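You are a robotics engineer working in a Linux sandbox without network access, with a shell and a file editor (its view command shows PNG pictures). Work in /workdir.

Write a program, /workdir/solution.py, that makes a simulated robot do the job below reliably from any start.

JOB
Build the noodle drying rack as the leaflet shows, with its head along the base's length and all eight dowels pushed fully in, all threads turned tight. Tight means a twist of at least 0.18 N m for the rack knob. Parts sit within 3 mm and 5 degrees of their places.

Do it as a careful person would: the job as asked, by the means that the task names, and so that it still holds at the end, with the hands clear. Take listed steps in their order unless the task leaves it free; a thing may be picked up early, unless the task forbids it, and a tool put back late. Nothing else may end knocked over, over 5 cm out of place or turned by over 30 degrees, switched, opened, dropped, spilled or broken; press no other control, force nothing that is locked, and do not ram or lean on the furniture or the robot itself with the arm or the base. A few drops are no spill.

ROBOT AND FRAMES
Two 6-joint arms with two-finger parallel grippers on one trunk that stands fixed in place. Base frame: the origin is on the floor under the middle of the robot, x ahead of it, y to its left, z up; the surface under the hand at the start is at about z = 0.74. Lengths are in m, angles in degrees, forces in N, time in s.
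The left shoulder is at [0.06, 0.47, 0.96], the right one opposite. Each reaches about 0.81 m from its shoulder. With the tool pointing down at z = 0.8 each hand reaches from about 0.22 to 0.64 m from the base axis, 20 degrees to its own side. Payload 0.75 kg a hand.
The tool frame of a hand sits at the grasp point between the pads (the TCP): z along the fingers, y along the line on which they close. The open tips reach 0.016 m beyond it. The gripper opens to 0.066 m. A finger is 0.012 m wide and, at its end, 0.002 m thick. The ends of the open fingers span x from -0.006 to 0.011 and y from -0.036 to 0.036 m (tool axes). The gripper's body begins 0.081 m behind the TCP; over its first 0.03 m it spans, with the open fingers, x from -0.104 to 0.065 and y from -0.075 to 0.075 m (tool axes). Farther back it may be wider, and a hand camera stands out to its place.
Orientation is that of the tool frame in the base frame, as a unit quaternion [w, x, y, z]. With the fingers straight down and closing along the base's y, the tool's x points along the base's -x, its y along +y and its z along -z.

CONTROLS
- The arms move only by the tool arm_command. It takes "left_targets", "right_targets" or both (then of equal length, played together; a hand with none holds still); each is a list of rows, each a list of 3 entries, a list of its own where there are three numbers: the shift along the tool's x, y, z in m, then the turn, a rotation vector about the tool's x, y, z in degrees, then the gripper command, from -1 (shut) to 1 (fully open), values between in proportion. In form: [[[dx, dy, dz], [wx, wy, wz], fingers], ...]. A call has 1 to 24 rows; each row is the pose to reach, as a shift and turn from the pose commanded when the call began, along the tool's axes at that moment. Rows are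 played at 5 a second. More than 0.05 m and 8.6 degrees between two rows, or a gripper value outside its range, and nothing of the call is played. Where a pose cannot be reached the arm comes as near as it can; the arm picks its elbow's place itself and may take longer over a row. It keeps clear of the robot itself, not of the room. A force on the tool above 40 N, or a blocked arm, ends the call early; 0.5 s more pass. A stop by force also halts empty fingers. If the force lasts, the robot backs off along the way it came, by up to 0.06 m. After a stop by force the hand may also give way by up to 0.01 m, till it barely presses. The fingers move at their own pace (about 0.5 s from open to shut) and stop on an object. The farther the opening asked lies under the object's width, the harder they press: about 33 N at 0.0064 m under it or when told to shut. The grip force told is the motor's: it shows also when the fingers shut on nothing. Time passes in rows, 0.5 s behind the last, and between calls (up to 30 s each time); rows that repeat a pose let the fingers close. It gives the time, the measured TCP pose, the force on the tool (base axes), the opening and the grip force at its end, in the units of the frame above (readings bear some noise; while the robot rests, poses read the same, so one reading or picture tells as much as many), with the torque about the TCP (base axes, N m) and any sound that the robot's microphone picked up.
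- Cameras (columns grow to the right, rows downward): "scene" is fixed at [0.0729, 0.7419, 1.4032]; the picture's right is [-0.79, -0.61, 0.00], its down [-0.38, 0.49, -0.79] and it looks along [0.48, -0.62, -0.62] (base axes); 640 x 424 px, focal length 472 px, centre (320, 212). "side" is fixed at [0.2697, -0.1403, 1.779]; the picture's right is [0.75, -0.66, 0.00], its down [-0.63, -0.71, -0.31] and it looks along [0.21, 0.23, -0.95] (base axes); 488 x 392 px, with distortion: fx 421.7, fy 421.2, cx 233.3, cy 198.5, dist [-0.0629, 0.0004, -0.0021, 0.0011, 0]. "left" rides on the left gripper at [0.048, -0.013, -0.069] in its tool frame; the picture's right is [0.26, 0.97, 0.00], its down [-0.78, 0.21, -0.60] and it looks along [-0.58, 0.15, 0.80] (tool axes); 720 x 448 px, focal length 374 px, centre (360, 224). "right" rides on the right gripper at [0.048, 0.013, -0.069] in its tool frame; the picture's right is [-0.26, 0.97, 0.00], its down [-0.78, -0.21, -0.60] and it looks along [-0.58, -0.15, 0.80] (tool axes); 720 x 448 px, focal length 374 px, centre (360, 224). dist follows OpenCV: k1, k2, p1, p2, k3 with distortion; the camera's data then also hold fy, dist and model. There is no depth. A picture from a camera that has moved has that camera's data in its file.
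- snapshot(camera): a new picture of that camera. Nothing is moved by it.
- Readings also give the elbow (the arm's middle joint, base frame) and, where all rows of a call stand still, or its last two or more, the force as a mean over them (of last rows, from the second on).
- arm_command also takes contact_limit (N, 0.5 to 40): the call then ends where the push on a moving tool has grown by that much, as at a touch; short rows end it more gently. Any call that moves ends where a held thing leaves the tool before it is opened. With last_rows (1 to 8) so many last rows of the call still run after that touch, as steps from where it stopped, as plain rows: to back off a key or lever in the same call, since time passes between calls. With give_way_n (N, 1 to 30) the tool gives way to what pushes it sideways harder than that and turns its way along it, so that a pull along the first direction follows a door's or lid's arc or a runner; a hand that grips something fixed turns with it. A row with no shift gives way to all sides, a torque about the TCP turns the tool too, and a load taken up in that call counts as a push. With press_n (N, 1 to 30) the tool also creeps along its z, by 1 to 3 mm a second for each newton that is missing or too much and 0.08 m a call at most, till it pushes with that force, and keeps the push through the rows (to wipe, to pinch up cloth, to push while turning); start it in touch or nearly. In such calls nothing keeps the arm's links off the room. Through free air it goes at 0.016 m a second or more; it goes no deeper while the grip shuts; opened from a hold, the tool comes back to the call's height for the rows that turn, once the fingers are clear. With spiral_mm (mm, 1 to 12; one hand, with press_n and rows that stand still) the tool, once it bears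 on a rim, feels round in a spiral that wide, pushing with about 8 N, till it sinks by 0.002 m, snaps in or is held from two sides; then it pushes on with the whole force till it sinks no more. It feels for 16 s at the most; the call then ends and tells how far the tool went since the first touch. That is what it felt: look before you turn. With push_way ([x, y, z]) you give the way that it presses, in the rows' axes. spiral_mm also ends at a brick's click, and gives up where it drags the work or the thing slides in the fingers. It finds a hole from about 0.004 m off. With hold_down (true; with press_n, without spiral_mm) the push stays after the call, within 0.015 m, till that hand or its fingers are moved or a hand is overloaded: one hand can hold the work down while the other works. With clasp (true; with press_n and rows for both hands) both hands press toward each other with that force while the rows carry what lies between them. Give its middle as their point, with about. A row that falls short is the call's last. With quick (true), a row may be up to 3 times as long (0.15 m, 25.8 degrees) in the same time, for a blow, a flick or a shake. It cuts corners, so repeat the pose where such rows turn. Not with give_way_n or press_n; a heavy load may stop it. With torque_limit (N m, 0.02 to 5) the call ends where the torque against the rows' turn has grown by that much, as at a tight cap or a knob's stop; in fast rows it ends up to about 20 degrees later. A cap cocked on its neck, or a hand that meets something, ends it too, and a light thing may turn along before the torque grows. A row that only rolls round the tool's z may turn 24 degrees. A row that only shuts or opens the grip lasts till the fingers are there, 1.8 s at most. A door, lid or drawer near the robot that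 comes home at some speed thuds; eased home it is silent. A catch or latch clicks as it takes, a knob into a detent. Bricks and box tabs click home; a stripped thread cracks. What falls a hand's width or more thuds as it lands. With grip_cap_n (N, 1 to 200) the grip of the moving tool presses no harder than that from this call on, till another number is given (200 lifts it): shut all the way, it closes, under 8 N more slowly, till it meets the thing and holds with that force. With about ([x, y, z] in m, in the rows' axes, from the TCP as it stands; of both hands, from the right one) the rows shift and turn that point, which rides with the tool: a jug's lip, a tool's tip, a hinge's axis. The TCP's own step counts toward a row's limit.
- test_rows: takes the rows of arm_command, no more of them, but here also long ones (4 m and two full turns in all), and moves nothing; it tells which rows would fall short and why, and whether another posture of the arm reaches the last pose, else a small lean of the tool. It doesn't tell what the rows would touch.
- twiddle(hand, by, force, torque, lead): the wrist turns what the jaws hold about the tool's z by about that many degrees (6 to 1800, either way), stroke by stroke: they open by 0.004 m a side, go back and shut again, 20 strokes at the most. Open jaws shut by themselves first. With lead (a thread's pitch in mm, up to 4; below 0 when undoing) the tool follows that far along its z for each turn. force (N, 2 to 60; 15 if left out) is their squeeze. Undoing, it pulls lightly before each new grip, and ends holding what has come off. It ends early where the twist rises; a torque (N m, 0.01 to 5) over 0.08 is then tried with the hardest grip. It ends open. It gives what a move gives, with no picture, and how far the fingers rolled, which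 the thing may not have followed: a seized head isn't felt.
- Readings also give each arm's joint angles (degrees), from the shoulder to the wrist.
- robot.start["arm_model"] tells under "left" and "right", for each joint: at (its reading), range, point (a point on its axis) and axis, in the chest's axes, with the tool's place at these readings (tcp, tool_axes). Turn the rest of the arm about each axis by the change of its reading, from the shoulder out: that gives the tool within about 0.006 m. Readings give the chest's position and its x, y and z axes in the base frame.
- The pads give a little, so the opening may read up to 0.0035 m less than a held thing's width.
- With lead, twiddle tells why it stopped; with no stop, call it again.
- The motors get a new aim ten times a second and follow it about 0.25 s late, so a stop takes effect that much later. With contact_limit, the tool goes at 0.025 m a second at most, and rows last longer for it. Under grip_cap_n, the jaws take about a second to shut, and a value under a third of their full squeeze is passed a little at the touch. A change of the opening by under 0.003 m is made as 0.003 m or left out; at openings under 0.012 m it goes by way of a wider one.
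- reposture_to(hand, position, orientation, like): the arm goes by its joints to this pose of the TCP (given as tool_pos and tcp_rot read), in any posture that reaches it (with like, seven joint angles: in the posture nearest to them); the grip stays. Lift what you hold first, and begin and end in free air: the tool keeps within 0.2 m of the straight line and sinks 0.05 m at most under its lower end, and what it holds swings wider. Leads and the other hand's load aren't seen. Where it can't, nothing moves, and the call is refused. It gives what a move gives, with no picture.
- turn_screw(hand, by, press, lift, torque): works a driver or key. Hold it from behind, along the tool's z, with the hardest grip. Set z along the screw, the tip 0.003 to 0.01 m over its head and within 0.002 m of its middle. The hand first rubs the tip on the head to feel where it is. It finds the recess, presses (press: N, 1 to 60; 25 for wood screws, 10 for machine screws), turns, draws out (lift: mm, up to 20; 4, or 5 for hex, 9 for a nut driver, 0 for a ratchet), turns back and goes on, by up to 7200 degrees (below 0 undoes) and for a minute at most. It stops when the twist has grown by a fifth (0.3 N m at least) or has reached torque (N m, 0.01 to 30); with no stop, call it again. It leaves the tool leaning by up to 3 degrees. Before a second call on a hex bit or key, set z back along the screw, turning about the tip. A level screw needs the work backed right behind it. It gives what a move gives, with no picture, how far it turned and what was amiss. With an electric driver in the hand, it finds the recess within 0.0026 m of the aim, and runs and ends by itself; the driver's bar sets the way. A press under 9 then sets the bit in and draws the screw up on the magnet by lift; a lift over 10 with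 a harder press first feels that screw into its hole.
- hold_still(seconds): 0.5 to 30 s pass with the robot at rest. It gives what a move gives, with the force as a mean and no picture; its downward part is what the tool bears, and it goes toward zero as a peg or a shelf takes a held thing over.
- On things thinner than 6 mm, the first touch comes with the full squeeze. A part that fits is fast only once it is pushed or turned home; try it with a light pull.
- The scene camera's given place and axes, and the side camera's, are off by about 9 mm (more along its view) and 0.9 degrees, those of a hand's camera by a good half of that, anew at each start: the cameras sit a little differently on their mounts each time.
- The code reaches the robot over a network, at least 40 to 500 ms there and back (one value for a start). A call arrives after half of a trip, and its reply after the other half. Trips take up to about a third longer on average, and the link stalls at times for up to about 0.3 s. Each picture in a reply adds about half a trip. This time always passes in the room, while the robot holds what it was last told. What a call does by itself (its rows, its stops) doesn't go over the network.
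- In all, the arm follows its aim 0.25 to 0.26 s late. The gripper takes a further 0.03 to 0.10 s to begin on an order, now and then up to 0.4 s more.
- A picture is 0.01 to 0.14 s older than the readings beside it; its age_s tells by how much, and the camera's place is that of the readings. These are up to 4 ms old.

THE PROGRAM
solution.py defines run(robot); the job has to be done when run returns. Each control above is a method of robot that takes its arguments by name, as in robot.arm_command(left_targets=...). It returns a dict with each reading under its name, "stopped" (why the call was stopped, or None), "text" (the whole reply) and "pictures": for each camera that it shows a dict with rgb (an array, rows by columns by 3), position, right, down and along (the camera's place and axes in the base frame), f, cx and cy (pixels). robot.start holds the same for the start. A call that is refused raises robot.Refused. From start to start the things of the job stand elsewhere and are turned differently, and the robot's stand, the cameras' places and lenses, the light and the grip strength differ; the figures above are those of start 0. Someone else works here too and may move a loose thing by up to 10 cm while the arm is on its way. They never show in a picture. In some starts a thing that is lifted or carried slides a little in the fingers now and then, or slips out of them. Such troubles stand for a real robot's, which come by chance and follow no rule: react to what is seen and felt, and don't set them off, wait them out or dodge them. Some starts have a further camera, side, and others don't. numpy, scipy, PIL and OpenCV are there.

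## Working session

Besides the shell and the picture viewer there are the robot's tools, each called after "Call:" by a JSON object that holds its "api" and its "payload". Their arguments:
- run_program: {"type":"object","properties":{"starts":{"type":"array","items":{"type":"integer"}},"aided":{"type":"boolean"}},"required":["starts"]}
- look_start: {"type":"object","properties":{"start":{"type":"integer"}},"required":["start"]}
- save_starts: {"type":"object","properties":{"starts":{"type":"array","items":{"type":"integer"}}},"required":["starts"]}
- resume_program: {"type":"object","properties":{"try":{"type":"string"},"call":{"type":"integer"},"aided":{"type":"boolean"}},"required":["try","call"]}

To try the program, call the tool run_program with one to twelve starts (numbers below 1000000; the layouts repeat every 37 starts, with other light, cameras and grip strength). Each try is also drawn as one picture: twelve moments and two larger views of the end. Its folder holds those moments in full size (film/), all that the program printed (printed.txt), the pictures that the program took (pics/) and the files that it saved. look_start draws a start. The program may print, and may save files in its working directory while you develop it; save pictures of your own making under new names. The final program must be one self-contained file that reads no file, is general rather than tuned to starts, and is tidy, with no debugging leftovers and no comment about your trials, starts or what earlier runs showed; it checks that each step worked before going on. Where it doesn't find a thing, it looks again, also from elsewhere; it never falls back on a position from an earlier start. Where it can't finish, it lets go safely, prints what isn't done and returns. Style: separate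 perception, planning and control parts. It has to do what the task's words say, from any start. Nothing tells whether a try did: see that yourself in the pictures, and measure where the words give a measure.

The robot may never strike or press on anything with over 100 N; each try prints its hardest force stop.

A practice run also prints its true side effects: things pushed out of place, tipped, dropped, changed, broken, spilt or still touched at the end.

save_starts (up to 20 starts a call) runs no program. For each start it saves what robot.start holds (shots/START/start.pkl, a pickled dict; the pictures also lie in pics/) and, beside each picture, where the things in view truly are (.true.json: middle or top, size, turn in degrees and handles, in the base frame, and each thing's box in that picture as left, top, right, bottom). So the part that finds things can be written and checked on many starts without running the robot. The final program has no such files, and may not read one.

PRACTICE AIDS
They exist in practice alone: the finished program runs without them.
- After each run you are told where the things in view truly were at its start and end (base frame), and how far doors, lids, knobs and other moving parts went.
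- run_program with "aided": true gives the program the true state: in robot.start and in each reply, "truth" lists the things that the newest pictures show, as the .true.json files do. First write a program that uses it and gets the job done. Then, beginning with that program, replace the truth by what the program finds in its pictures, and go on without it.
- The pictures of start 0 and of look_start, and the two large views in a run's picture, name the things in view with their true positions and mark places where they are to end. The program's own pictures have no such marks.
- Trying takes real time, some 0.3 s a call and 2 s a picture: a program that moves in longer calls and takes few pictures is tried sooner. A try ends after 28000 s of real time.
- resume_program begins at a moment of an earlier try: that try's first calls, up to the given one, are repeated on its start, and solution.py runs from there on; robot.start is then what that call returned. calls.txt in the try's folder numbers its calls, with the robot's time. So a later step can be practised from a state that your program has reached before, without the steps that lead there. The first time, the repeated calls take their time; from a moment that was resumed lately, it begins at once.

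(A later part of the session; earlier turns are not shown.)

```bash
cd /workdir/dev; cat src/a_geometry.py src/b_models.py
```

```text
"""Builds the noodle drying rack: post into base, head onto post, knob, eight dowels.

Lengths are in metres and angles in degrees; a pose is a 4 x 4 matrix in the robot's base frame.
The parts of the program: geometry, models, perception, planning, control and the job itself.
"""
from collections import namedtuple
from contextlib import contextmanager, suppress
from copy import copy
from itertools import product

import cv2
import numpy as np
from scipy.optimize import least_squares, linear_sum_assignment
from scipy.sparse.csgraph import dijkstra
from scipy.spatial import ConvexHull
from scipy.spatial.transform import Rotation

# ================================================================================ geometry

EX, EY, EZ = np.eye(3)
TABLE_Z = 0.74


class Trouble(Exception):
    """A step did not work out."""


class NoPlan(Trouble):
    """The arms cannot do what is asked with the things as they lie."""


def norm(v):
    return np.linalg.norm(v, axis=-1)


def unit(v):
    v = np.asarray(v, float)
    return v / np.maximum(norm(v), 1e-12)[..., None]


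def dot(a, b):
    return (a * b).sum(-1)


def wrap(angle, period=360.0):
    return (angle + period / 2) % period - period / 2


def grid(*axes):
    """All combinations of the values, one flat array for each axis."""
    return [a.ravel() for a in np.meshgrid(*axes, indexing='ij')]


def rot(vector):
    return Rotation.from_rotvec(np.array(vector, float), degrees=True).as_matrix()


def rotvec(matrix):
    return Rotation.from_matrix(np.array(matrix)).as_rotvec(degrees=True)


def spin(axis, degrees):
    """Rotation matrices about a coordinate axis (0, 1 or 2)."""
    c, s = np.cos(np.radians(degrees)), np.sin(np.radians(degrees))
    i, j = (axis + 1) % 3, (axis + 2) % 3
    R = np.zeros(np.shape(c) + (3, 3))
    R[..., axis, axis] = 1
    R[..., i, i], R[..., i, j], R[..., j, i], R[..., j, j] = c, -s, s, c
    return R


def pose(R=np.eye(3), p=(0, 0, 0)):
    R, p = np.asarray(R, float), np.asarray(p, float)
    T = np.zeros(np.broadcast_shapes(R.shape[:-2], p.shape[:-1]) + (4, 4))
    T[..., :3, :3], T[..., :3, 3], T[..., 3, 3] = R, p, 1
    return T


inv = np.linalg.inv


def apply(T, points):
    points = np.asarray(points, float)
    if points.ndim == 1:
        return T[..., :3, :3] @ points + T[..., :3, 3]
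    return points @ np.swapaxes(T[..., :3, :3], -1, -2) + T[..., None, :3, 3]


def shifted(T, by):
    return pose(T[..., :3, :3], T[..., :3, 3] + by)


def backed(tool, by):
    """A tool pose drawn back along the fingers."""
    return shifted(tool, -by * tool[..., :3, 2])


def nudged(T, x):
    """T shifted by x[:3] and turned about its own origin by x[3:], in its parent's axes."""
    return pose(rot(x[..., 3:]) @ T[..., :3, :3], T[..., :3, 3] + x[..., :3])


def difference(T, T0):
    """The x for which nudged(T0, x) is T."""
    turn = rotvec(T[..., :3, :3] @ np.swapaxes(T0[..., :3, :3], -1, -2))
    return np.concatenate([T[..., :3, 3] - T0[..., :3, 3], turn], -1)


def turns(axis, degrees):
    return pose(spin(axis, np.array(degrees, float)))


def nearest_turn(T, alike, reference):
    """Of the poses that look the same as T, the one that is turned most nearly like the reference."""
    return (T @ alike)[norm(difference(T @ alike, reference)[:, 3:]).argmin()]


def straightened(T):
    """T turned so that the axis that is nearest to upright stands upright."""
    up = T[:3, np.abs(T[2, :3]).argmax()]
    return nudged(T, np.r_[0, 0, 0, np.degrees(np.cross(up * np.sign(up[2]), EZ))])


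def level(x, y, z, yaw):
    return pose(spin(2, yaw), np.stack(np.broadcast_arrays(x, y, z), -1))


def bearing(v):
    return np.degrees(np.arctan2(v[..., 1], v[..., 0]))


def yaw_of(T):
    return bearing(T[..., :3, 0])


def levelled(T, height):
    return level(*T[:2, 3], TABLE_Z + height, yaw_of(T))


def angle_between(a, b):
    return np.degrees(np.arccos(np.clip(dot(unit(a), unit(b)), -1, 1)))


def hand_axes(heading, tilt, lean=0.0):
    """Tool axes with the camera facing `heading`, the fingers raised by `tilt` from straight
    down toward that heading, and the whole leant about the level line of the heading."""
    return spin(2, heading) @ spin(0, lean) @ spin(1, -np.asarray(tilt)) @ np.diag([-1.0, 1.0, -1.0])


# ================================================================================ models

PINE, WALNUT, RED, DARK, OTHER = range(5)
CORNER, TUBE, MOUTH = range(3)
SIGNS = np.array(list(product((-1, 1), repeat=3)))


def ring(axis, count):
    """Unit vectors around a coordinate axis."""
    return spin(np.abs(axis).argmax(), np.arange(count) * 360 / count) @ np.roll(np.abs(axis), 1)


class Shape:
    """A rigid thing: convex solids, and sample points on the edges that a camera can find.
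    An edge sample holds its place, its direction, the normals of its two faces, the radius of
    its rounding, its kind and its material."""

    def __init__(self, name, spacing=0.004, tolerance=0.0005):
        self.name, self.spacing, self.tolerance = name, spacing, tolerance
        self.solids, self.boxes, self.edges = [], [], np.zeros((0, 15))

    def solid(self, corners, material):
        corners = np.asarray(corners, float)
        self.solids.append((np.unique(ConvexHull(corners).equations.round(7), axis=0), material))
        self.boxes.append((corners.min(0), corners.max(0)))
        return self

    def add_edges(self, points, *fields):
        fields = [np.broadcast_to(field, points.shape) for field in fields]
        self.edges = np.vstack([self.edges, np.hstack([points] + fields)])

    def line(self, a, b, *fields):
        count = max(3, int(norm(b - a) / self.spacing))
        self.add_edges(a + np.outer((np.arange(count) + 0.5) / count, b - a), unit(b - a), *fields)

    def box(self, centre, size, material, rounding=0.0, hidden=()):
        """`hidden` lists the faces whose edges are left out."""
        centre, half = np.array(centre, float), np.array(size) / 2
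        for k, a, b in product(range(3), (-1, 1), (-1, 1)):
            along, n1, n2 = np.roll(np.eye(3), -k, 0) * [[1], [a], [b]]
            if all(max(n1 @ face, n2 @ face) < 0.5 for face in hidden):
                middle, reach = centre + (n1 + n2) * (half - rounding), along * (half - 0.0015)
                self.line(middle - reach, middle + reach, n1, n2, (rounding, CORNER, material))
        return self.solid(centre + SIGNS * half, material)

    def rod(self, centre, axis, length, radius, material, chamfer=0.0):
        """A round bar whose ends may be chamfered."""
        ends, N = np.array([-axis, axis]), ring(axis, int(18 + 1200 * radius))
        shoulders, faces = centre + ends * (length / 2 - chamfer), centre + ends * length / 2
        if material != OTHER:
            self.line(*shoulders, axis, axis, (radius, TUBE, material))
            for out, shoulder, face in zip(ends, shoulders, faces):
                slope = unit(N + out) if chamfer else out
                self.add_edges(shoulder + N * radius, np.cross(axis, N), N, slope, (0, CORNER, material))
                if chamfer:
                    self.add_edges(face + N * (radius - chamfer), np.cross(axis, N), slope, out, (0, CORNER, material))
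        N = ring(axis, 12)
        return self.solid(np.vstack([*(shoulders[:, None] + radius * N), *(faces[:, None] + (radius - chamfer) * N)]),
                          material)

    def tenon(self, root, end, side, material, chamfer=0.002):
        """A square peg along x with a chamfered end."""
        out, kind, corners = np.sign(end - root) * EX, (0, CORNER, material), []
        root, shoulder, end = root * EX, end * EX - chamfer * out, end * EX
        for n in ring(EX, 4):
            t, slope = np.cross(EX, n), unit(n + out)
            corners += [root + (n + t) * side / 2, shoulder + (n + t) * side / 2, end + (n + t) * (side / 2 - chamfer)]
            self.line(*corners[-3:-1], n, t, kind)
            self.line(corners[-2], corners[-2] - t * side, n, slope, kind)
            self.line(corners[-1], corners[-1] - t * (side - 2 * chamfer), slope, out, kind)
        return self.solid(corners, material)

    def bore(self, centre, axis, radius, material):
        N = ring(axis, 28)
        self.add_edges(centre + N * radius, np.cross(axis, N), axis, -N, (0, MOUTH, material))
        return self

    def mortise(self, centre, axis, side, material):
        for n in ring(axis, 4):
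            middle, reach = centre + n * side / 2, np.cross(axis, n) * (side / 2 - 0.001)
            self.line(middle - reach, middle + reach, axis, -n, (0, MOUTH, material))
        return self

    def cast(self, origin, rays):
        """How far each ray runs till it meets the shape, and the material that it meets."""
        nearest, met = np.full(len(rays), np.inf), np.full(len(rays), -1)
        for planes, material in self.solids:
            slope = rays @ planes[:, :3].T
            t = -(planes[:, :3] @ origin + planes[:, 3]) / np.where(slope == 0, 1e-12, slope)
            enter, leave = np.where(slope < 0, t, -np.inf).max(1), np.where(slope < 0, np.inf, t).min(1)
            hit = (0 < enter) & (enter < np.minimum(leave, nearest))
            nearest[hit], met[hit] = enter[hit], material
        return nearest, met

    def corners(self):
        return np.vstack([np.where(SIGNS > 0, high, low) for low, high in self.boxes])

    def balls(self):
        """Small spheres (x, y, z, radius) that fill the shape."""
        out = []
        for low, high in self.boxes:
            radius = (high - low).min() / 2
            axes = [np.linspace(a + radius, b - radius, int(np.ceil((b - a - 2 * radius) / 0.02 - 0.01)) + 1)
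                    for a, b in zip(low, high)]
            out.append(np.column_stack(grid(*axes, [radius * 1.15])))
        return np.vstack(out)


# Each part has its origin in its middle and its length along x; as it lies on the table, z is up.
HOLES_ALONG_HEAD = (-0.088, -0.036, 0.036, 0.088)
HEAD_HALF_WIDTH, HOLE_DEPTH = 0.026, 0.0228
DOWEL_HALF, DOWEL_RADIUS = 0.08, 0.006
DOWELS_ON_REST = pose(p=[(0, y, 0.013) for y in (-0.057, -0.019, 0.019, 0.057)])

BASE = Shape('base').box((0, 0, 0.0016), (0.2, 0.16, 0.0308), PINE).mortise(0.017 * EZ, EZ, 0.0228, PINE)
POST = Shape('post', 0.003).box((-0.008, 0, 0), (0.166, 0.03, 0.03), PINE, 0.002)
POST.tenon(-0.091, -0.117, 0.022, PINE).tenon(0.075, 0.104, 0.018, PINE)
POST.rod((0.11, 0, 0), EX, 0.014, 0.0025, OTHER)
HEAD = Shape('head').box((0, 0, 0), (0.212, 0.052, 0.03), WALNUT)
for face in (-1, 1):
    HEAD.mortise(face * 0.015 * EZ, face * EZ, 0.0184, WALNUT)
    for along in HOLES_ALONG_HEAD:
        HEAD.bore(along * EX + face * HEAD_HALF_WIDTH * EY, face * EY, 0.0061, WALNUT)
KNOB = Shape('knob', 0.002, 0.0013).rod((0, 0, 0.003), EZ, 0.02, 0.0175, RED, 0.0012)
KNOB.rod((0, 0, -0.0115), EZ, 0.003, 0.016, RED)
DOWEL = Shape('dowel').rod((0, 0, 0), EX, 2 * DOWEL_HALF, DOWEL_RADIUS, PINE, 0.0018)
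REST = Shape('dowel rest').box((0, 0, -0.008), (0.12, 0.152, 0.006), WALNUT)
for face in (-1, 1):
    REST.box((face * 0.054, 0, 0.0035), (0.012, 0.152, 0.017), WALNUT, hidden=[-EZ])
LEAFLET = Shape('leaflet')
for height in np.arange(0, 0.265, 0.038):
    LEAFLET.solid(np.array([(0.5 * height, -0.21, height), (0.2, 0.21, height + 0.038)])[
        (SIGNS > 0) * 1, range(3)], OTHER)

MIDDLE_HEIGHT = {BASE: 0.017, POST: 0.015, HEAD: 0.015, KNOB: 0.013, DOWEL: 0.006, REST: 0.011, LEAFLET: 0.0}
POST_ON_BASE = pose(spin(1, -90), (0, 0, 0.108))
HEAD_ON_POST = pose(spin(1, 90), (0.09, 0, 0))
KNOB_ON_HEAD = pose(p=(0, 0, 0.033))
THREAD_TRAVEL, TIGHT_TWIST = 0.005, 0.18
QUARTER_ROLLS, HALF_TURNS = turns(0, (0, 90, 180, 270)), turns(2, (0, 180))
ALL_TURNS, SMALL_ROLLS = turns(2, np.arange(0, 360, 20)), turns(0, (0, -9, 9, -18, 18, -27, 27))

FULL_GAP, PAD_MIDDLE = 0.066, 0.003
CAMERA_MOUNT = {'left': pose(rot([-31.161, -23.981, 72.430]), [0.0479, -0.0127, -0.0693]),
                'right': pose(rot([-25.673, -33.408, 100.795]), [0.0479, 0.0127, -0.0693])}


def finger_corners(gap, back):
    """The corners of both fingers' sections, so far back from the tips."""
    xs = (0.0088 + 0.204 * back, -0.001 - 0.363 * back)
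    ys = (gap / 2 + 0.085 * back, gap / 2 + 0.002 + 0.428 * back)
    return np.array([[(x, side * y, 0.016 - back) for x in xs for y in ys] for side in (-1, 1)])


def hand_shape(gap):
    """What a hand hides from a camera."""
    hand = Shape('hand').solid((-0.02, 0, -0.14) + SIGNS * (0.085, 0.075, 0.055), DARK)
    for corners in np.hstack([finger_corners(gap, 0), finger_corners(gap, 0.097)]):
        hand.solid(corners, DARK)
    return hand


def hand_balls(gap, side):
    """Spheres (x, y, z, radius) that cover a hand."""
    balls = [(0, 0, z, 0.04) for z in (-0.19, -0.16, -0.125)]
    balls += [(0, y, -0.102, 0.025) for y in (-0.058, -0.028, 0.028, 0.058)]
    balls += [(-0.045, 0, -0.115, 0.028), (-0.082, 0, -0.105, 0.03),
              (0.053, CAMERA_MOUNT[side][1, 3], -0.079, 0.025)]
    for back in (0.001, 0.009, 0.019, 0.031, 0.045, 0.062, 0.08):
        for corners in finger_corners(gap, back)[:, :3]:
            inward = unit(corners.mean(0) - corners)
            radius = 0.001 + 0.09 * back
            balls += [(*centre, radius) for centre in corners + inward * radius]
    return np.array(balls)


class Grip:
    """How a part may be gripped: its width between the pads, the opening for the approach and the
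    turns that leave it the same. Each hold is given by the place along the part, the hand's
    heading and tilt, how far the tips reach past the part's axis, and a cost."""

    def __init__(self, width, opening, alike, holds):
        along, heading, tilt, past, self.costs = np.transpose(holds)
        R = hand_axes(heading, tilt)
        pads = (PAD_MIDDLE, 0, 0.016) - np.outer(past, EZ)
        self.holds = pose(R, np.outer(along, EX) - (R @ pads[..., None])[..., 0])
        self.width, self.opening, self.alike = width, opening, alike


GRIPS = {
    POST: Grip(0.03, 0.046, QUARTER_ROLLS, [
        (along, heading, tilt, 0.0105, 5 * along + heading / 180 + abs(tilt) / 75)
        for along, heading, tilt in product((0.005, 0.03), (0, 180), (0, -15, 15))]),
    HEAD: Grip(0.052, FULL_GAP, HALF_TURNS, [
        (0, 0, tilt, 0.01, (tilt - 15) ** 2 / 1500) for tilt in (-15, 0, 10, 20, 28)]),
    KNOB: Grip(0.035, 0.052, ALL_TURNS, [(0, 0, tilt, 0.007, tilt ** 2 / 3000) for tilt in (0, 15, 30, 38)]),
    DOWEL: Grip(0.012, 0.028, (HALF_TURNS[:, None] @ SMALL_ROLLS).reshape(-1, 4, 4), [
        (0.008, 0, 35, 0.0105, 0), (0.008, 0, 27, 0.0105, 0.5), (0.008, 0, 25, 0.0025, 1.5)])}
ROUGH_HOLDS = {POST: product((-0.07, -0.035, 0.005, 0.06), (0, 180), (0, 25, 45), [0.008]),
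               HEAD: product((-0.088, -0.065, -0.04, 0.04), [0], (0, 25, 45, 55), [0.004]),
               KNOB: product([0], [0], (45, 55), [0.007]),
               DOWEL: product((-0.066, -0.03, 0.008), [0], (0, 25, 45, 55), [0.0035])}
ROUGH_GRIPS = {shape: Grip(grip.width, grip.opening, grip.alike, [(*hold, 0) for hold in ROUGH_HOLDS[shape]])
               for shape, grip in GRIPS.items()}
POST_AS_HANDLE = Grip(0.03, 0.056, QUARTER_ROLLS, [(-0.045, 0, -26, 0.0105, 0), (-0.03, 0, -18, 0.0105, 2)])


class Thing:
    """A shape at a pose; while an arm holds it, it rides with that arm's tool."""

    def __init__(self, shape, T):
        self.shape, self.name = shape, shape.name
        self.holder, self.local = None, T

    @property
    def T(self):
        return self.local if self.holder is None else self.holder.tool() @ self.local

    @T.setter
    def T(self, T):
        self.local = T if self.holder is None else inv(self.holder.tool()) @ T

    def hand_over(self, holder):
        T = self.T
        self.holder = holder
        self.T = T


class Seat:
    """Where a part belongs on its parent. In the parent's frame: the part's pose, and the way it
    goes in. `depth` is how far it goes in; `alike` are the turns that fit just as well;
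    `sides` are the arms that may fit it."""

    def __init__(self, name, shape, parent, local, way, depth, alike, stand_off, sides=('left', 'right')):
        self.name, self.shape, self.parent, self.local, self.local_way = name, shape, parent, local, way
        self.depth, self.alike, self.hover, self.sides = depth, alike, depth + stand_off, sides
        self.part, self.misses = None, 0

    @property
    def way(self):
        return self.parent.T[:3, :3] @ self.local_way

    def place(self, short=0.0):
        """The part's pose when it is so far short of home."""
        return self.parent.T @ shifted(self.local, -short * self.local_way)

    def aim(self, short):
        """The same, set a little aside after each miss, and each time in another direction."""
        aside = rot(137.5 * self.misses * self.local_way) @ np.roll(self.local_way, 1)
        return shifted(self.place(short), self.parent.T[:3, :3] @ aside * 0.0013 * (self.misses > 1))

    def leading_end(self, short=0.0):
        """Where the end of the part that goes in first is then."""
        length = (self.shape.corners() @ self.local[:3, :3].T @ self.local_way).max()
        return self.place(short - length)[:3, 3]

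    def offset(self, T):
        """How far a pose is short of home, and how far off the way in."""
        d = self.place()[:3, 3] - T[:3, 3]
        return d @ self.way, norm(d - (d @ self.way) * self.way)


def post_seat(base):
    return Seat('the post into the base', POST, base, POST_ON_BASE, -EZ, 0.026, QUARTER_ROLLS, 0.02)


def head_seat(post):
    return Seat('the head onto the post', HEAD, post, HEAD_ON_POST, -EX, 0.029, HALF_TURNS, 0.03)


def knob_seat(head):
    return Seat('the knob onto the stud', KNOB, head, KNOB_ON_HEAD, -EZ, 0.007, ALL_TURNS, 0.015)


def dowel_seat(head, face, along):
    middle = (along, face * (HEAD_HALF_WIDTH - HOLE_DEPTH + DOWEL_HALF), 0)
    side = 'left' if face > 0 else 'right'
    return Seat(f'dowel {HOLES_ALONG_HEAD.index(along) + 1} into the {side} side', DOWEL, head,
                pose(spin(2, -90 * face), middle), -face * EY, HOLE_DEPTH, SMALL_ROLLS, 0.022, [side])


class World:
    """The arms and the things as last seen. Till all are found, the arms keep out of the space
    where they may be."""
    COUNTS = {BASE: 1, LEAFLET: 1, REST: 2, HEAD: 1, POST: 1, KNOB: 1, DOWEL: 8}
    LOW_THINGS, LEAFLET_ZONE = ((0.2, -1, 0), (1, 1, 0.8)), ((0.6, -0.4, 0), (1, 0.4, 1.02))

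    def __init__(self, arms):
        self.arms, self.things, self.fitted, self.lost = arms, [], [], []
        self.front = None

    def missing(self, shape):
        return self.COUNTS[shape] - sum(thing not in self.lost for thing in self.all(shape))

    def keep_out(self):
        return [self.LOW_THINGS] * any(map(self.missing, self.COUNTS)) + [self.LEAFLET_ZONE] * self.missing(LEAFLET)

    def other(self, arm):
        return self.arms[1 - self.arms.index(arm)]

    def all(self, *shapes):
        return [thing for thing in self.things if thing.shape in shapes]

    def one(self, shape):
        return self.all(shape)[0]

    def loose(self, *shapes):
        return [thing for thing in self.all(*shapes) if thing not in self.fitted]

    def held(self, arm):
        return next((thing for thing in self.things if thing.holder is arm), None)

    def imagined(self, without=(), extra=()):
        world = copy(self)
        world.things = [thing for thing in self.things if thing not in without] + list(extra)
        world.keep_out = self.keep_out
        return world

    def overhang(self, shape, poses):
        """How far a shape at each pose sticks out over the table's near edge."""
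        return -apply(inv(self.front) @ poses, shape.corners())[..., 0].min(-1)

    def scenery(self, without=()):
        return [(thing.shape, thing.T) for thing in self.things if thing not in (*without, *self.lost)]

    def group(self, thing):
        """A thing and what goes with it: the rack's parts go together."""
        return self.fitted if thing in self.fitted else [thing]

    def on_rest(self, rest):
        return [dowel for dowel in self.loose(DOWEL) if norm(dowel.T[:3, 3] - rest.T[:3, 3]) < 0.075]

    def company(self, thing):
        """A thing, and what it forms a whole with: the rack so far, or a rest and its dowels."""
        wholes = [self.fitted] + [[rest, *self.on_rest(rest)] for rest in self.all(REST)]
        return [thing] + [part for whole in wholes if thing in whole for part in whole if part is not thing]

    def move(self, thing, T):
        change = T @ inv(thing.T)
        for part in self.group(thing):
            part.T = change @ part.T

    def lose(self, thing):
        """Notes that a thing is no longer where it was."""
        if thing.holder:
            thing.hand_over(None)
            thing.T = levelled(thing.T, MIDDLE_HEIGHT[thing.shape])
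        self.lost += self.company(thing)

    def place(self, shape, T):
        """Notes that a thing of this shape has been found."""
        lost = [thing for thing in self.all(shape) if thing in self.lost]
        if not lost:
            self.things.append(Thing(shape, T))
            return
        thing = min(lost, key=lambda thing: norm(thing.T[:3, 3] - T[:3, 3]))
        self.move(thing, nearest_turn(T, HALF_TURNS, thing.T) if shape is BASE else T)
        self.lost = [other for other in self.lost if other not in self.group(thing)]
```

```bash
cd /workdir/dev; cat src/c_vision.py src/d_survey.py
```

```text
# ================================================================================ perception

TABLE, WOOD = 4, 5
OUTLINE, CREASE, SHADOWED = range(3)


def soft(x):
    """A smooth step from 0 to 1."""
    return 0.5 + 0.5 * np.tanh(x / 2)


def materials(rgb):
    """How much each colour looks like PINE, WALNUT, RED, DARK, TABLE and any WOOD."""
    L = np.log(rgb + 8)
    warm, yellow, bright = L[..., 0] - L[..., 1], L[..., 1] - L[..., 2], rgb.max(-1)
    table = soft((0.15 * yellow - 0.053 - warm) / 0.015) * soft((yellow - 0.1) / 0.02) * soft((bright - 36) / 4)
    red = soft((warm - yellow - 0.25) / 0.04)
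    washed_out = np.maximum(bright - 210, 0) / 330
    wood = soft((warm + washed_out - 0.165) / 0.015) * soft((yellow - 0.2) / 0.02) * (1 - red)
    pine = soft((yellow - warm - 0.08) / 0.03)
    dark = soft((55 - bright) / 5) * soft((0.15 - warm) / 0.02) * (1 - table)
    return np.stack([wood * pine, wood * (1 - pine), red, dark, table, wood], -1)


class Camera:
    """A hand's camera. Its colour cast is evened out by the green of the table."""

    def __init__(self, arm):
        self.arm, self.casts = arm, []

    def view(self):
        picture = self.arm.picture()
        sample = np.log(cv2.blur(picture['rgb'].astype(np.float32), (5, 5))[::4, ::4].reshape(-1, 3) + 8)
        green = sample[(sample[:, 0] < sample[:, 1] - 0.03) & (sample[:, 2] < sample[:, 1] - 0.11)
                       & (sample[:, 1] > 4.2)]
        if len(green) > 0.08 * len(sample):
            self.casts.append(np.median(green - green[:, 1:2], 0) - (-0.125, 0, -0.22))
        return View(self.arm, picture, np.median(self.casts or [np.zeros(3)], 0))


class View:
    """A picture, with the camera's pose as the arm's calibration gives it."""

    def __init__(self, arm, picture, cast):
        self.rgb = np.maximum((picture['rgb'] + 8.0) * np.exp(-cast) - 8, 0).astype(np.float32)
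        self.f, self.centre = picture['f'], np.array([picture['cx'], picture['cy']]) - 0.5
        self.size = np.array(self.rgb.shape[1::-1])
        self.arm, self.motors, self.hand = arm, arm.motors(), hand_shape(arm.gap())
        self.looks = materials(cv2.GaussianBlur(self.rgb, (0, 0), 0.8)).astype(np.float32)
        self.relocate()

    def relocate(self):
        self.T = self.arm.kin.forward(self.motors + self.arm.offsets) @ self.arm.mount

    def own_hand(self):
        return [(self.hand, self.T @ inv(self.arm.mount))]

    def project(self, points):
        local = (points - self.T[:3, 3]) @ self.T[:3, :3]
        return self.centre + self.f * local[..., :2] / np.maximum(local[..., 2:], 1e-3)

    def rays(self, uv):
        return np.c_[(uv - self.centre) / self.f, np.ones(len(uv))] @ self.T[:3, :3].T

    def within(self, uv, border=3):
        return ((uv > border) & (uv < self.size - 1 - border)).all(-1)

    def sample(self, uv, image=None):
        uv = uv.astype(np.float32)
        return cv2.remap(self.rgb if image is None else image, uv[..., 0], uv[..., 1], cv2.INTER_LINEAR,
                         borderMode=cv2.BORDER_REPLICATE)

    def material_map(self, material, blur):
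        return cv2.GaussianBlur(np.ascontiguousarray(self.looks[..., material]), (0, 0), blur)

    def unhidden(self, scene):
        """A mask of the pixels in which neither the hand nor the scene's things show."""
        columns, rows = self.size // 8
        uv = np.column_stack(grid(np.arange(rows), np.arange(columns))[::-1]) * 8 + 3.5
        free = np.isinf(cast([*scene, *self.own_hand()], self.T[:3, 3], self.rays(uv))[0])
        return cv2.resize(free.reshape(rows, columns).astype(np.float32), tuple(self.size)) ** 3

    def shows(self, points, scene=()):
        """Which points lie in the picture with nothing in front of them."""
        eye = self.T[:3, 3]
        return (self.within(self.project(points)) & ((points - eye) @ self.T[:3, 2] > 0.02)
                & (cast([*scene, *self.own_hand()], eye, unit(points - eye))[0] > norm(points - eye) - 0.004))


def cast(scene, origin, rays):
    """How far each ray runs till it meets one of the (shape, pose) pairs, and the material met."""
    nearest, met = np.full(len(rays), np.inf), np.full(len(rays), -1)
    for shape, T in scene:
        t, material = shape.cast((origin - T[:3, 3]) @ T[:3, :3], rays @ T[:3, :3])
        nearer = t < nearest
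        nearest[nearer], met[nearer] = t[nearer], material[nearer]
    return nearest, met


def visible_edges(view, shape, T, scene, border=3):
    """The edge points that the view should show: their places, their outward normals in the
    picture, what kind of edge each makes there, their material and the material beyond."""
    E, eye = shape.edges, view.T[:3, 3]
    E = np.vstack([E, E[E[:, 13] == TUBE] * np.r_[np.ones(12), -1, 1, 1]])
    points, (along, n1, n2) = apply(T, E[:, :3]), (E[:, i:i + 3] @ T[:3, :3].T for i in (3, 6, 9))
    rounding, kind, material = E[:, 12], E[:, 13], E[:, 14].astype(int)
    back = unit(eye - points)
    facing1, facing2 = dot(n1, back), dot(n2, back)
    outward = unit(np.cross(along, back))
    outward *= np.select([kind == TUBE, kind == MOUTH], [np.sign(rounding), np.sign(dot(outward, n2))],
                         np.sign(dot(outward, n1 + n2) + 1e-9))[:, None]
    crease = (kind == CORNER) & (facing1 > 0.12) & (facing2 > 0.12)
    points = points + np.abs(rounding)[:, None] * np.where(crease[:, None], unit(n1 + n2), outward)
    shown = crease | (kind == TUBE) | np.where(kind == MOUTH, facing1 > 0.25, facing1 * facing2 < 0)
    uv, depth = view.project(points), (points - eye) @ view.T[:3, 2]
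    shown &= view.within(uv, border) & (depth > 0.02) & (np.abs(dot(along, back)) < 0.985)
    points, uv, depth = points[shown], uv[shown], depth[shown]
    normals = unit(view.project(points + 1e-4 * along[shown]) - uv)[:, ::-1] * (-1, 1)
    normals *= np.sign(dot(normals, view.project(points + 1e-4 * outward[shown]) - uv))[:, None]
    scene = scene + view.own_hand()
    inner = cast(scene, eye, view.rays(uv - 2 * normals))
    outer = cast(scene, eye, view.rays(uv + 2.5 * normals))
    material, kind = material[shown], kind[shown]
    free = (inner[0] > depth - 0.012) & (outer[0] > depth - 0.012) & (inner[1] == material)
    same = outer[1] == material
    mode = np.select([same & (kind == MOUTH), same | crease[shown]], [SHADOWED, CREASE], OUTLINE)
    return points[free], normals[free], mode[free], material[free], outer[1][free]


def find_edges(view, uv, normals, mode, material, beyond, reach):
    """How far along its normal the best matching edge lies from each point, and how sure that is."""
    rows, tangents = np.arange(len(uv)), normals[:, None, ::-1] * (-1, 1)

    def profiles(steps):
        return sum(view.sample(uv[:, None] + steps[..., None] * normals[:, None] + side * tangents)
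                   for side in (-1.5, 0, 1.5)) / 3

    def inner(values):
        return (values[:, 1:-7] + values[:, 2:-6]) / 2

    def outer(values):
        return (values[:, 6:-2] + values[:, 7:-1]) / 2

    step = max(1.0, reach / 12)
    steps = np.arange(-np.ceil(reach / step) - 4, np.ceil(reach / step) + 5) * step
    colours = profiles(steps[None])
    looks, L = materials(colours), np.log(colours + 8)
    own = looks[rows, :, np.where((material == RED) | np.isin(beyond, (PINE, WALNUT)) & (mode == OUTLINE),
                                  material, WOOD)]
    change = L[:, 5:-3] - L[:, 3:-5]
    strength = np.sqrt(change.mean(-1) ** 2 + 6 * (change[..., 0] - change[..., 1]) ** 2
                       + 2 * (change[..., 1] - change[..., 2]) ** 2)
    darker = inner(L.mean(-1)) - outer(L.mean(-1))
    unhidden = 1 - outer(looks[..., DARK]) * (beyond != DARK)[:, None]
    paler = ((material == PINE) & (beyond == WALNUT)) * 1 - ((material == WALNUT) & (beyond == PINE))
    two_woods = inner(looks[..., WOOD]) * outer(looks[..., WOOD]) * paler[:, None] * darker / 0.6
    glare = 0.45 * inner(1 - looks[..., RED:].sum(-1)) * (reach <= 4)
    score = strength / (strength + 0.12) * np.choose(mode[:, None], [
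        np.clip(np.max([inner(own) - outer(own), two_woods, glare], 0), 0, 1) * unhidden,
        inner(own) * outer(own) * np.clip(np.abs(darker) / 0.15, 0, 1) * (reach <= 4),
        inner(own) * np.clip(darker / 0.25, 0, 1) * (change.mean(-1) < 0)])
    best = (score * np.exp(-0.5 * (steps[4:-4] / reach) ** 2)).argmax(1)
    fine = steps[4:-4][best, None] + np.arange(-8, 9) * step / 2
    colours = profiles(fine)
    slope = dot(colours[:, 2:] - colours[:, :-2], unit(colours[:, 12:15].mean(1) - colours[:, 2:5].mean(1))[:, None])
    peak = slope[:, 4:-4].argmax(1) + 4
    weights = np.clip(slope - slope[rows, peak, None] / 2, 1e-6, None) * (np.abs(np.arange(15) - peak[:, None]) <= 3)
    return dot(weights, fine[:, 1:-1]) / weights.sum(1), score[rows, best]


def doubt(metres, degrees, axes=np.eye(3), pivot=np.zeros(3)):
    """A covariance for nudges of a pose, from standard deviations along and about some axes.
    The turns are about a pivot, given from the pose's origin."""
    R = np.kron(np.eye(2), axes)
    R[:3, 3:] = np.radians(np.cross(pivot, axes.T)).T
    return R @ np.diag(np.r_[np.broadcast_to(metres, 3), np.broadcast_to(degrees, 3)] ** 2) @ R.T


class Body:
    """A thing's pose while it is being fitted: what was expected and what the pictures say."""

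    def __init__(self, shape, expected, covariance, first_guess=None):
        self.shape, self.expected, self.information = shape, expected, inv(covariance)
        self.T, self.covariance = expected if first_guess is None else first_guess, covariance
        self.matched = self.shown = 0
        self.crosswise = []

    def confirmed(self, least=12, share=0.55):
        return self.matched >= max(least, share * self.shown)

    def ends_found(self, share=0.65):
        """Enough of the edges across its length are where they should be."""
        return sum(self.crosswise) >= share * len(self.crosswise) - 1

    def unmoved(self):
        return self.confirmed(0) and self.ends_found(0.35) and norm(difference(self.T, self.expected)[:3]) < 0.007


def fit(views, bodies, scenery=(), reaches=(20, 12, 8, 6, 4, 3, 3)):
    """Moves the bodies till their edges lie on those in the pictures. The first view is the
    reference; the others may give a little, as two arms never quite agree."""
    givers = [Body(None, view.T, doubt(0.002, 0.3) * (1 if i else 1e-6)) for i, view in enumerate(views)]
    unknowns = givers + list(bodies)
    for reach in reaches:
        scene = [(body.shape, body.T) for body in bodies] + list(scenery)
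        matches = []
        for (i, view), (j, body) in product(enumerate(views), enumerate(bodies, len(views))):
            points, normals, mode, *kinds = visible_edges(view, body.shape, body.T, scene)
            if len(points):
                uv = view.project(points)
                offset, sureness = find_edges(view, uv, normals, mode, *kinds, reach)
                weight = np.clip((sureness - 0.15) / 0.4, 0, 1) * np.where(mode == CREASE, 0.3, 1)
                matches.append((i, j, apply(inv(body.T), points), uv + normals * offset[:, None], normals,
                                weight, mode != CREASE))
        for scale in np.maximum(reach / np.arange(3, 7), 0.7):
            H, g = np.zeros((len(unknowns), 6, len(unknowns), 6)), np.zeros((len(unknowns), 6))
            for i, unknown in enumerate(unknowns):
                H[i, :, i] = unknown.information
                g[i] = unknown.information @ difference(unknown.expected, unknown.T)
                unknown.matched, unknown.shown, unknown.crosswise = 0, 0, []
            for i, j, local, found, normals, weight, telling in matches:
                view, body = views[i], unknowns[j]
                points = apply(body.T, local)
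                seen = apply(inv(view.T), points)
                miss = dot(found - view.project(points), normals)
                push = (np.c_[normals, -dot(normals, seen[:, :2]) / seen[:, 2]] * view.f / seen[:, 2:]) @ view.T[:3, :3].T
                J = {k: sign * np.c_[push, np.radians(np.cross(points - T[:3, 3], push))]
                     for k, sign, T in ((i, -1, view.T), (j, 1, body.T))}
                tolerance = np.maximum(1.5, body.shape.tolerance * view.f / seen[:, 2])
                spread = np.maximum(scale, tolerance / 2)
                robust = weight / (1 + (miss / spread) ** 2) ** 2 / (2 * spread) ** 2
                for a in J:
                    g[a] += J[a].T @ (robust * miss)
                    for b in J:
                        H[a, :, b] += (J[a].T * robust) @ J[b]
                matched = telling & (weight > 0.2) & (np.abs(miss) < tolerance)
                body.matched, body.shown = body.matched + matched.sum(), body.shown + telling.sum()
                body.crosswise += list(matched[telling & (np.abs(unit(push) @ body.T[:3, 0]) > 0.1)])
            covariance = inv(H.reshape(g.size, g.size))
            for i, (unknown, x) in enumerate(zip(unknowns, (covariance @ g.ravel()).reshape(-1, 6))):
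                unknown.T, unknown.covariance = nudged(unknown.T, x), covariance[6 * i:6 * i + 6, 6 * i:6 * i + 6]
            for view, giver in zip(views, givers):
                view.T = giver.T
    for view, giver in zip(views, givers):
        view.T = giver.expected
    return bodies


def agreement(bodies):
    return sum(2 * body.matched - body.shown for body in bodies)


def search(views, shape, expected, covariance, scenery=()):
    """A rough pose, within the given doubt, at which the shape's outline suits the pictures."""
    random = np.random.default_rng(0)
    mean, spread, information = np.zeros(6), covariance, inv(covariance)
    for blur in (10, 7, 5, 3.5, 2.5, 2):
        T = nudged(expected, mean)
        tries = random.multivariate_normal(mean, spread, 1200, method='eigh')
        poses = nudged(expected, tries)
        score = -0.15 * dot(tries @ information, tries)
        for view in views:
            points, normals, mode, material, beyond = visible_edges(view, shape, T, [(shape, T), *scenery], -60)
            for look, chosen in ((material[:1], (material == RED) | np.isin(beyond, (PINE, WALNUT))),
                                 ([WOOD], (material != RED) & ~np.isin(beyond, (PINE, WALNUT)))):
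                k = np.flatnonzero(chosen & (mode == OUTLINE))[::1 + len(points) // 100]
                if len(k):
                    uv = view.project(apply(poses, apply(inv(T), points[k])))
                    image = view.material_map(look[0], blur / 2)
                    beside = view.sample(uv + blur * normals[k], image + 0.7 * view.material_map(DARK, blur / 2))
                    step = view.sample(uv - blur * normals[k], image) - beside
                    score += (np.maximum(step, 0) * view.within(uv)).sum(1)
        elite = tries[np.argsort(-score)[:25]]
        mean, spread = elite[:8].mean(0), 1.5 * np.cov(elite.T) + 0.002 * covariance
    return nudged(expected, mean)


CELL = 0.004
MAP_X, MAP_Y = np.arange(0.16, 0.95, CELL), np.arange(-0.68, 0.68, CELL)
PROBE_HEIGHTS = {BASE: (0.005, 0.032), POST: (0.005, 0.025), HEAD: (0.003, 0.028), KNOB: (0.004, 0.02),
                 DOWEL: (0.004, 0.008), REST: (0.002, 0.006), LEAFLET: (0.002, 0.006)}
MISTAKABLE = {POST: pose(spin(2, (0, 180)), [(0, 0, 0), (-0.017, 0, 0)]), REST: turns(2, (0, 90)),
              BASE: turns(2, (0, 90))}


def ground_plan(views, shape, scenery):
    """For each cell of the table: 1 where the shape's material stands, -1 where the table is bare.
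    Without a shape, all that is not table counts."""
    total, weights = 0, 0.3
    cells = np.column_stack(grid(MAP_X, MAP_Y, [TABLE_Z])).reshape(len(MAP_X), -1, 3)
    for view in views:
        table, dark, wood, red = np.moveaxis(view.looks[..., [TABLE, DARK, WOOD, RED]], -1, 0)
        material = {KNOB: red, LEAFLET: 1 - table - dark - wood - red, None: 1 - table}.get(shape, wood)
        maps = cv2.copyMakeBorder(np.dstack([material, table, view.unhidden(scenery)]), 1, 1, 1, 1, cv2.BORDER_CONSTANT)
        filled, bare, seen = np.moveaxis([view.sample(view.project(cells + height * EZ) + 1, maps)
                                          for height in PROBE_HEIGHTS.get(shape, [0])], -1, 0)
        away = cells - view.T[:3, 3]
        weight = seen.min(0) * (away[..., 2] / dot(away, away)) ** 2
        total, weights = total + weight * (filled.min(0) - bare.max(0)), weights + weight
    return (total / weights).astype(np.float32)


def table_front(views, scenery):
    """The table's near edge, as a pose whose x axis points onto the table."""
    columns = np.flatnonzero(np.abs(MAP_Y) < 0.45)
    off_table = ground_plan(views, None, scenery).cumsum(0)
    x, yaw = grid(np.arange(0.19, 0.42, CELL), np.arange(-3, 3.1, 0.5))
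    rows = np.searchsorted(MAP_X, x[:, None] - np.radians(yaw)[:, None] * MAP_Y[columns])
    best = off_table[rows, columns].sum(1).argmax()
    return level(x[best] + CELL, 0, TABLE_Z, yaw[best])


def footprint_template(shape, yaw):
    """Weights that add up what lies under a shape's footprint and take off what lies around it."""
    half = max(norm(corner[:2]) for box in shape.boxes for corner in box) + 0.02
    steps = np.arange(-int(half / CELL), int(half / CELL) + 1) * CELL
    points = (np.column_stack(grid(steps, steps, [0])) @ spin(2, yaw))[:, :2]
    outside = np.min([np.maximum(low[:2] - points, points - high[:2]).max(1) for low, high in shape.boxes], 0)
    inner, outer = np.clip(-outside / CELL + 0.3, 0, 1), (outside > 0.003) & (outside < 0.016)
    return (inner / inner.sum() - outer / outer.sum()).reshape(len(steps), -1).astype(np.float32) / 2


def likely_poses(views, shape, scenery=(), count=3, least=0.45):
    """The best places for a shape on the table, each with its score."""
    plan = ground_plan(views, shape, scenery)
    yaws = {KNOB: [0], LEAFLET: np.arange(-40, 41, 4), POST: np.arange(0, 360, 4)}.get(shape, np.arange(0, 180, 4))
    scores = np.array([cv2.filter2D(plan, -1, footprint_template(shape, yaw), borderType=cv2.BORDER_CONSTANT)
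                       for yaw in yaws])
    best, turn, found = scores.max(0), scores.argmax(0), []
    while len(found) < count and best.max() > least:
        i, j = np.unravel_index(best.argmax(), best.shape)
        found.append((best[i, j], level(MAP_X[i], MAP_Y[j], TABLE_Z + MIDDLE_HEIGHT[shape], yaws[turn[i, j]])))
        best[np.hypot(*np.meshgrid(MAP_Y - MAP_Y[j], MAP_X - MAP_X[i])) < (0.025 if shape is DOWEL else 0.07)] = -1
    return found


def lying_doubt(metres, degrees):
    return doubt((metres, metres, 0.0015), (0.4, 0.4, degrees))


def fit_lying(views, shape, T, scenery):
    """Fits a shape that lies on the table near a pose; a rest is fitted with its dowels."""
    body = Body(shape, T, lying_doubt(0.008, 0.01 if shape is KNOB else 5))
    bodies = [body] + [Body(DOWEL, T @ place, doubt((0.008, 0.008, 0.0015), (0.01, 0.4, 5), T[:3, :3]))
                       for place in DOWELS_ON_REST if shape is REST]
    return fit(views, bodies, scenery, reaches=(12, 8, 6, 4, 3, 3))


def best_views(views, T, scenery, count=4):
    """The views that show the most of what lies around a pose, from near by."""
    points = T[:3, 3] + SIGNS * (0.05, 0.05, 0) + 0.02 * EZ
    worth = np.array([view.shows(points, scenery).mean() / norm(view.T[:3, 3] - T[:3, 3]) ** 2 for view in views])
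    return [views[i] for i in np.argsort(-worth)[:count] if worth[i] > 0]


def identify(views, shape, scenery, count):
    """Up to `count` things of a shape that lie on the table, as fitted bodies."""
    found = []
    for _, T in likely_poses(views, shape, scenery, count + 2):
        nearest = best_views(views, T, scenery)
        fits = [fit_lying(nearest, shape, T @ turn, scenery) for turn in MISTAKABLE.get(shape, [np.eye(4)])]
        body = max(fits, key=agreement)[0]
        if body.confirmed() and len(found) < count:
            found.append(body)
    return found


class Sighting:
    """A thing's pose as one picture shows it, for calibration."""

    def __init__(self, view, thing, scenery, metres, degrees):
        eye = view.T[:3, 3] - thing.T[:3, 3]
        body = Body(thing.shape, thing.T, doubt(0.015, 3, pivot=eye))
        if metres > 0.002:
            body.T = search([view], thing.shape, thing.T, doubt(metres, degrees, pivot=eye), scenery)
        fit([view], [body], scenery, reaches=(12, 6, 4, 3, 3) if metres > 0.002 else (4, 3, 3))
        self.view, self.thing, self.good = view, thing, body.confirmed(40, 0.7)
        self.seen = inv(view.T) @ body.T
        self.whiten = inv(np.linalg.cholesky(body.covariance + doubt(0.0003, 0.07, pivot=eye)))


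def calibrate(arms, sightings):
    """Finds the joints' offsets, the cameras' mounts and the poses of the sighted things that
    make all sightings agree. Returns how far each sighting is off, in standard deviations."""
    things = list(dict.fromkeys(sighting.thing for sighting in sightings))
    starts = np.array([thing.T for thing in things])
    by_arm = np.array([arms.index(sighting.view.arm) for sighting in sightings])
    of_thing = [things.index(sighting.thing) for sighting in sightings]
    motors, seen, whiten = (np.array(values) for values in zip(*[
        (sighting.view.motors, sighting.seen, sighting.whiten) for sighting in sightings]))
    scales = np.r_[np.tile([2.5] * 6 + [0.004] * 3 + [0.35] * 3, len(arms)), np.tile([0.05, 0.05, 10], len(things))]

    def unpack(x):
        of_arms, of_things = np.split(x * scales, [12 * len(arms)])
        nudges = np.insert(of_things.reshape(-1, 3), [2, 2, 2], 0, 1)
        return [(y[:6], nudged(CAMERA_MOUNT[arm.side], y[6:]))
                for arm, y in zip(arms, of_arms.reshape(-1, 12))], nudged(starts, nudges)

    def misses(x):
        models, poses = unpack(x)
        cameras = np.array([arm.kin.forward(motors + offsets) @ mount for arm, (offsets, mount) in zip(arms, models)])
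        off = difference(cameras[by_arm, range(len(seen))] @ seen, poses[of_thing])
        return (whiten @ off[..., None])[..., 0]

    x, weights = np.zeros(len(scales)), np.full(len(seen), 0.3)
    for tolerance in (20, 10, 5, 4, 4):
        x = least_squares(lambda x: np.r_[(misses(x) * weights[:, None]).ravel(), x], x, method='lm', max_nfev=600).x
        weights = 1 / (1 + (norm(misses(x)) / tolerance) ** 2)
    models, poses = unpack(x)
    for arm, (offsets, mount) in zip(arms, models):
        arm.offsets, arm.mount = offsets, mount
    for thing, T in zip(things, poses):
        thing.T = T
    return norm(misses(x))


def calibrate_on(world, views, things, metres, degrees):
    """Calibrates the arms on the things that the views show. Tells whether they all agree."""
    sightings = [Sighting(view, thing, world.scenery([thing]), metres, degrees) for view, thing in product(views, things)
                 if view.shows(thing.T[None, :3, 3])[0] and norm(view.T[:3, 3] - thing.T[:3, 3]) < 0.6]
    sightings = [sighting for sighting in sightings if sighting.good]
    if not sightings:
        return False
    agreeing = [sighting.view.arm for sighting, off in zip(sightings, calibrate(world.arms, sightings)) if off < 6]
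    for view in views:
        view.relocate()
    return len(agreeing) > 0.7 * len(sightings) and min(map(agreeing.count, world.arms)) >= 4


def find_on_rest(world, views, rest):
    """Looks for dowels in the places of a rest that are not known to be taken."""
    known = [thing for thing in world.on_rest(rest) if thing not in world.lost]
    scenery = world.scenery([rest, *known])
    body, *dowels = fit_lying(best_views(views, rest.T, scenery), REST, rest.T, scenery)
    for dowel in dowels if body.confirmed() else ():
        T = levelled(dowel.T, MIDDLE_HEIGHT[REST] + DOWELS_ON_REST[0, 2, 3])
        taken = any(norm(thing.T[:3, 3] - T[:3, 3]) < 0.025 for thing in known)
        if dowel.confirmed() and world.missing(DOWEL) and not taken:
            world.place(DOWEL, T)


def find_missing(world, views):
    """Looks in the views for the things that the world lacks."""
    for shape in world.COUNTS:
        for rest in world.all(REST) if shape is DOWEL else ():
            if world.missing(DOWEL) and rest not in world.lost:
                find_on_rest(world, views, rest)
        if world.missing(shape) and shape is LEAFLET:
            for _, T in likely_poses(views, LEAFLET, world.scenery(), 1, 0.25):
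                world.place(LEAFLET, T)
        elif world.missing(shape):
            for body in identify(views, shape, world.scenery(), world.missing(shape)):
                world.place(shape, levelled(body.T, MIDDLE_HEIGHT[shape]))


def expected_body(thing):
    """A thing with the doubt that it is subject to, in a hand or at rest."""
    if thing.holder:
        return Body(thing.shape, thing.T, doubt((0.004, 0.001, 0.004), (1, 4, 1), thing.holder.tool()[:3, :3]))
    return Body(thing.shape, straightened(thing.T), doubt((0.005, 0.005, 0.003), (0.7, 0.7, 3)))


def measure(world, views, things, hands=()):
    """Fits things in close views, once from where they are expected and once after a rough search
    for the first two. A held thing whose ends are not found may have slid along its length, which
    is tried too. Gives the bodies that suit the pictures best."""
    scenery = world.scenery(things) + list(hands)
    direct, searched = ([expected_body(thing) for thing in things] for _ in range(2))
    for body in searched[:2]:
        others = [(other.shape, other.T) for other in searched if other is not body]
        body.T = search(views, body.shape, body.T, 2 * body.covariance, scenery + others)
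    fits = [max((fit(views, bodies, scenery) for bodies in (direct, searched)), key=agreement)]
    for i, body in enumerate(fits[0]):
        for slid in (-0.016, -0.008, 0.008, 0.016) if things[i].holder and not body.ends_found() else ():
            bodies = [expected_body(thing) for thing in things]
            bodies[i].T = bodies[i].expected = bodies[i].T @ pose(p=slid * EX)
            if sum(fit(views, bodies, scenery)[i].crosswise) > 1.3 * sum(body.crosswise) + 2:
                fits.append(bodies)
    return max(fits, key=agreement)


def stand_out(world, views, seat):
    """How far the dowel that sticks in a seat is short of home; None if the views do not tell."""
    home = seat.place()
    mouth = seat.leading_end(seat.depth) - home[:3, 3]
    covariance = doubt((0.01, 0.0001, 0.0001), (0.01, 1.5, 1.5), home[:3, :3], mouth)
    scenery = world.scenery([seat.part])
    guesses = (home, search(views, DOWEL, home, covariance, scenery))
    body, = max((fit(views, [Body(DOWEL, home, covariance, T)], scenery) for T in guesses), key=agreement)
    if body.confirmed() and seat.way @ body.covariance[:3, :3] @ seat.way < 0.002 ** 2:
        return seat.offset(body.T)[0]
    return None
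```

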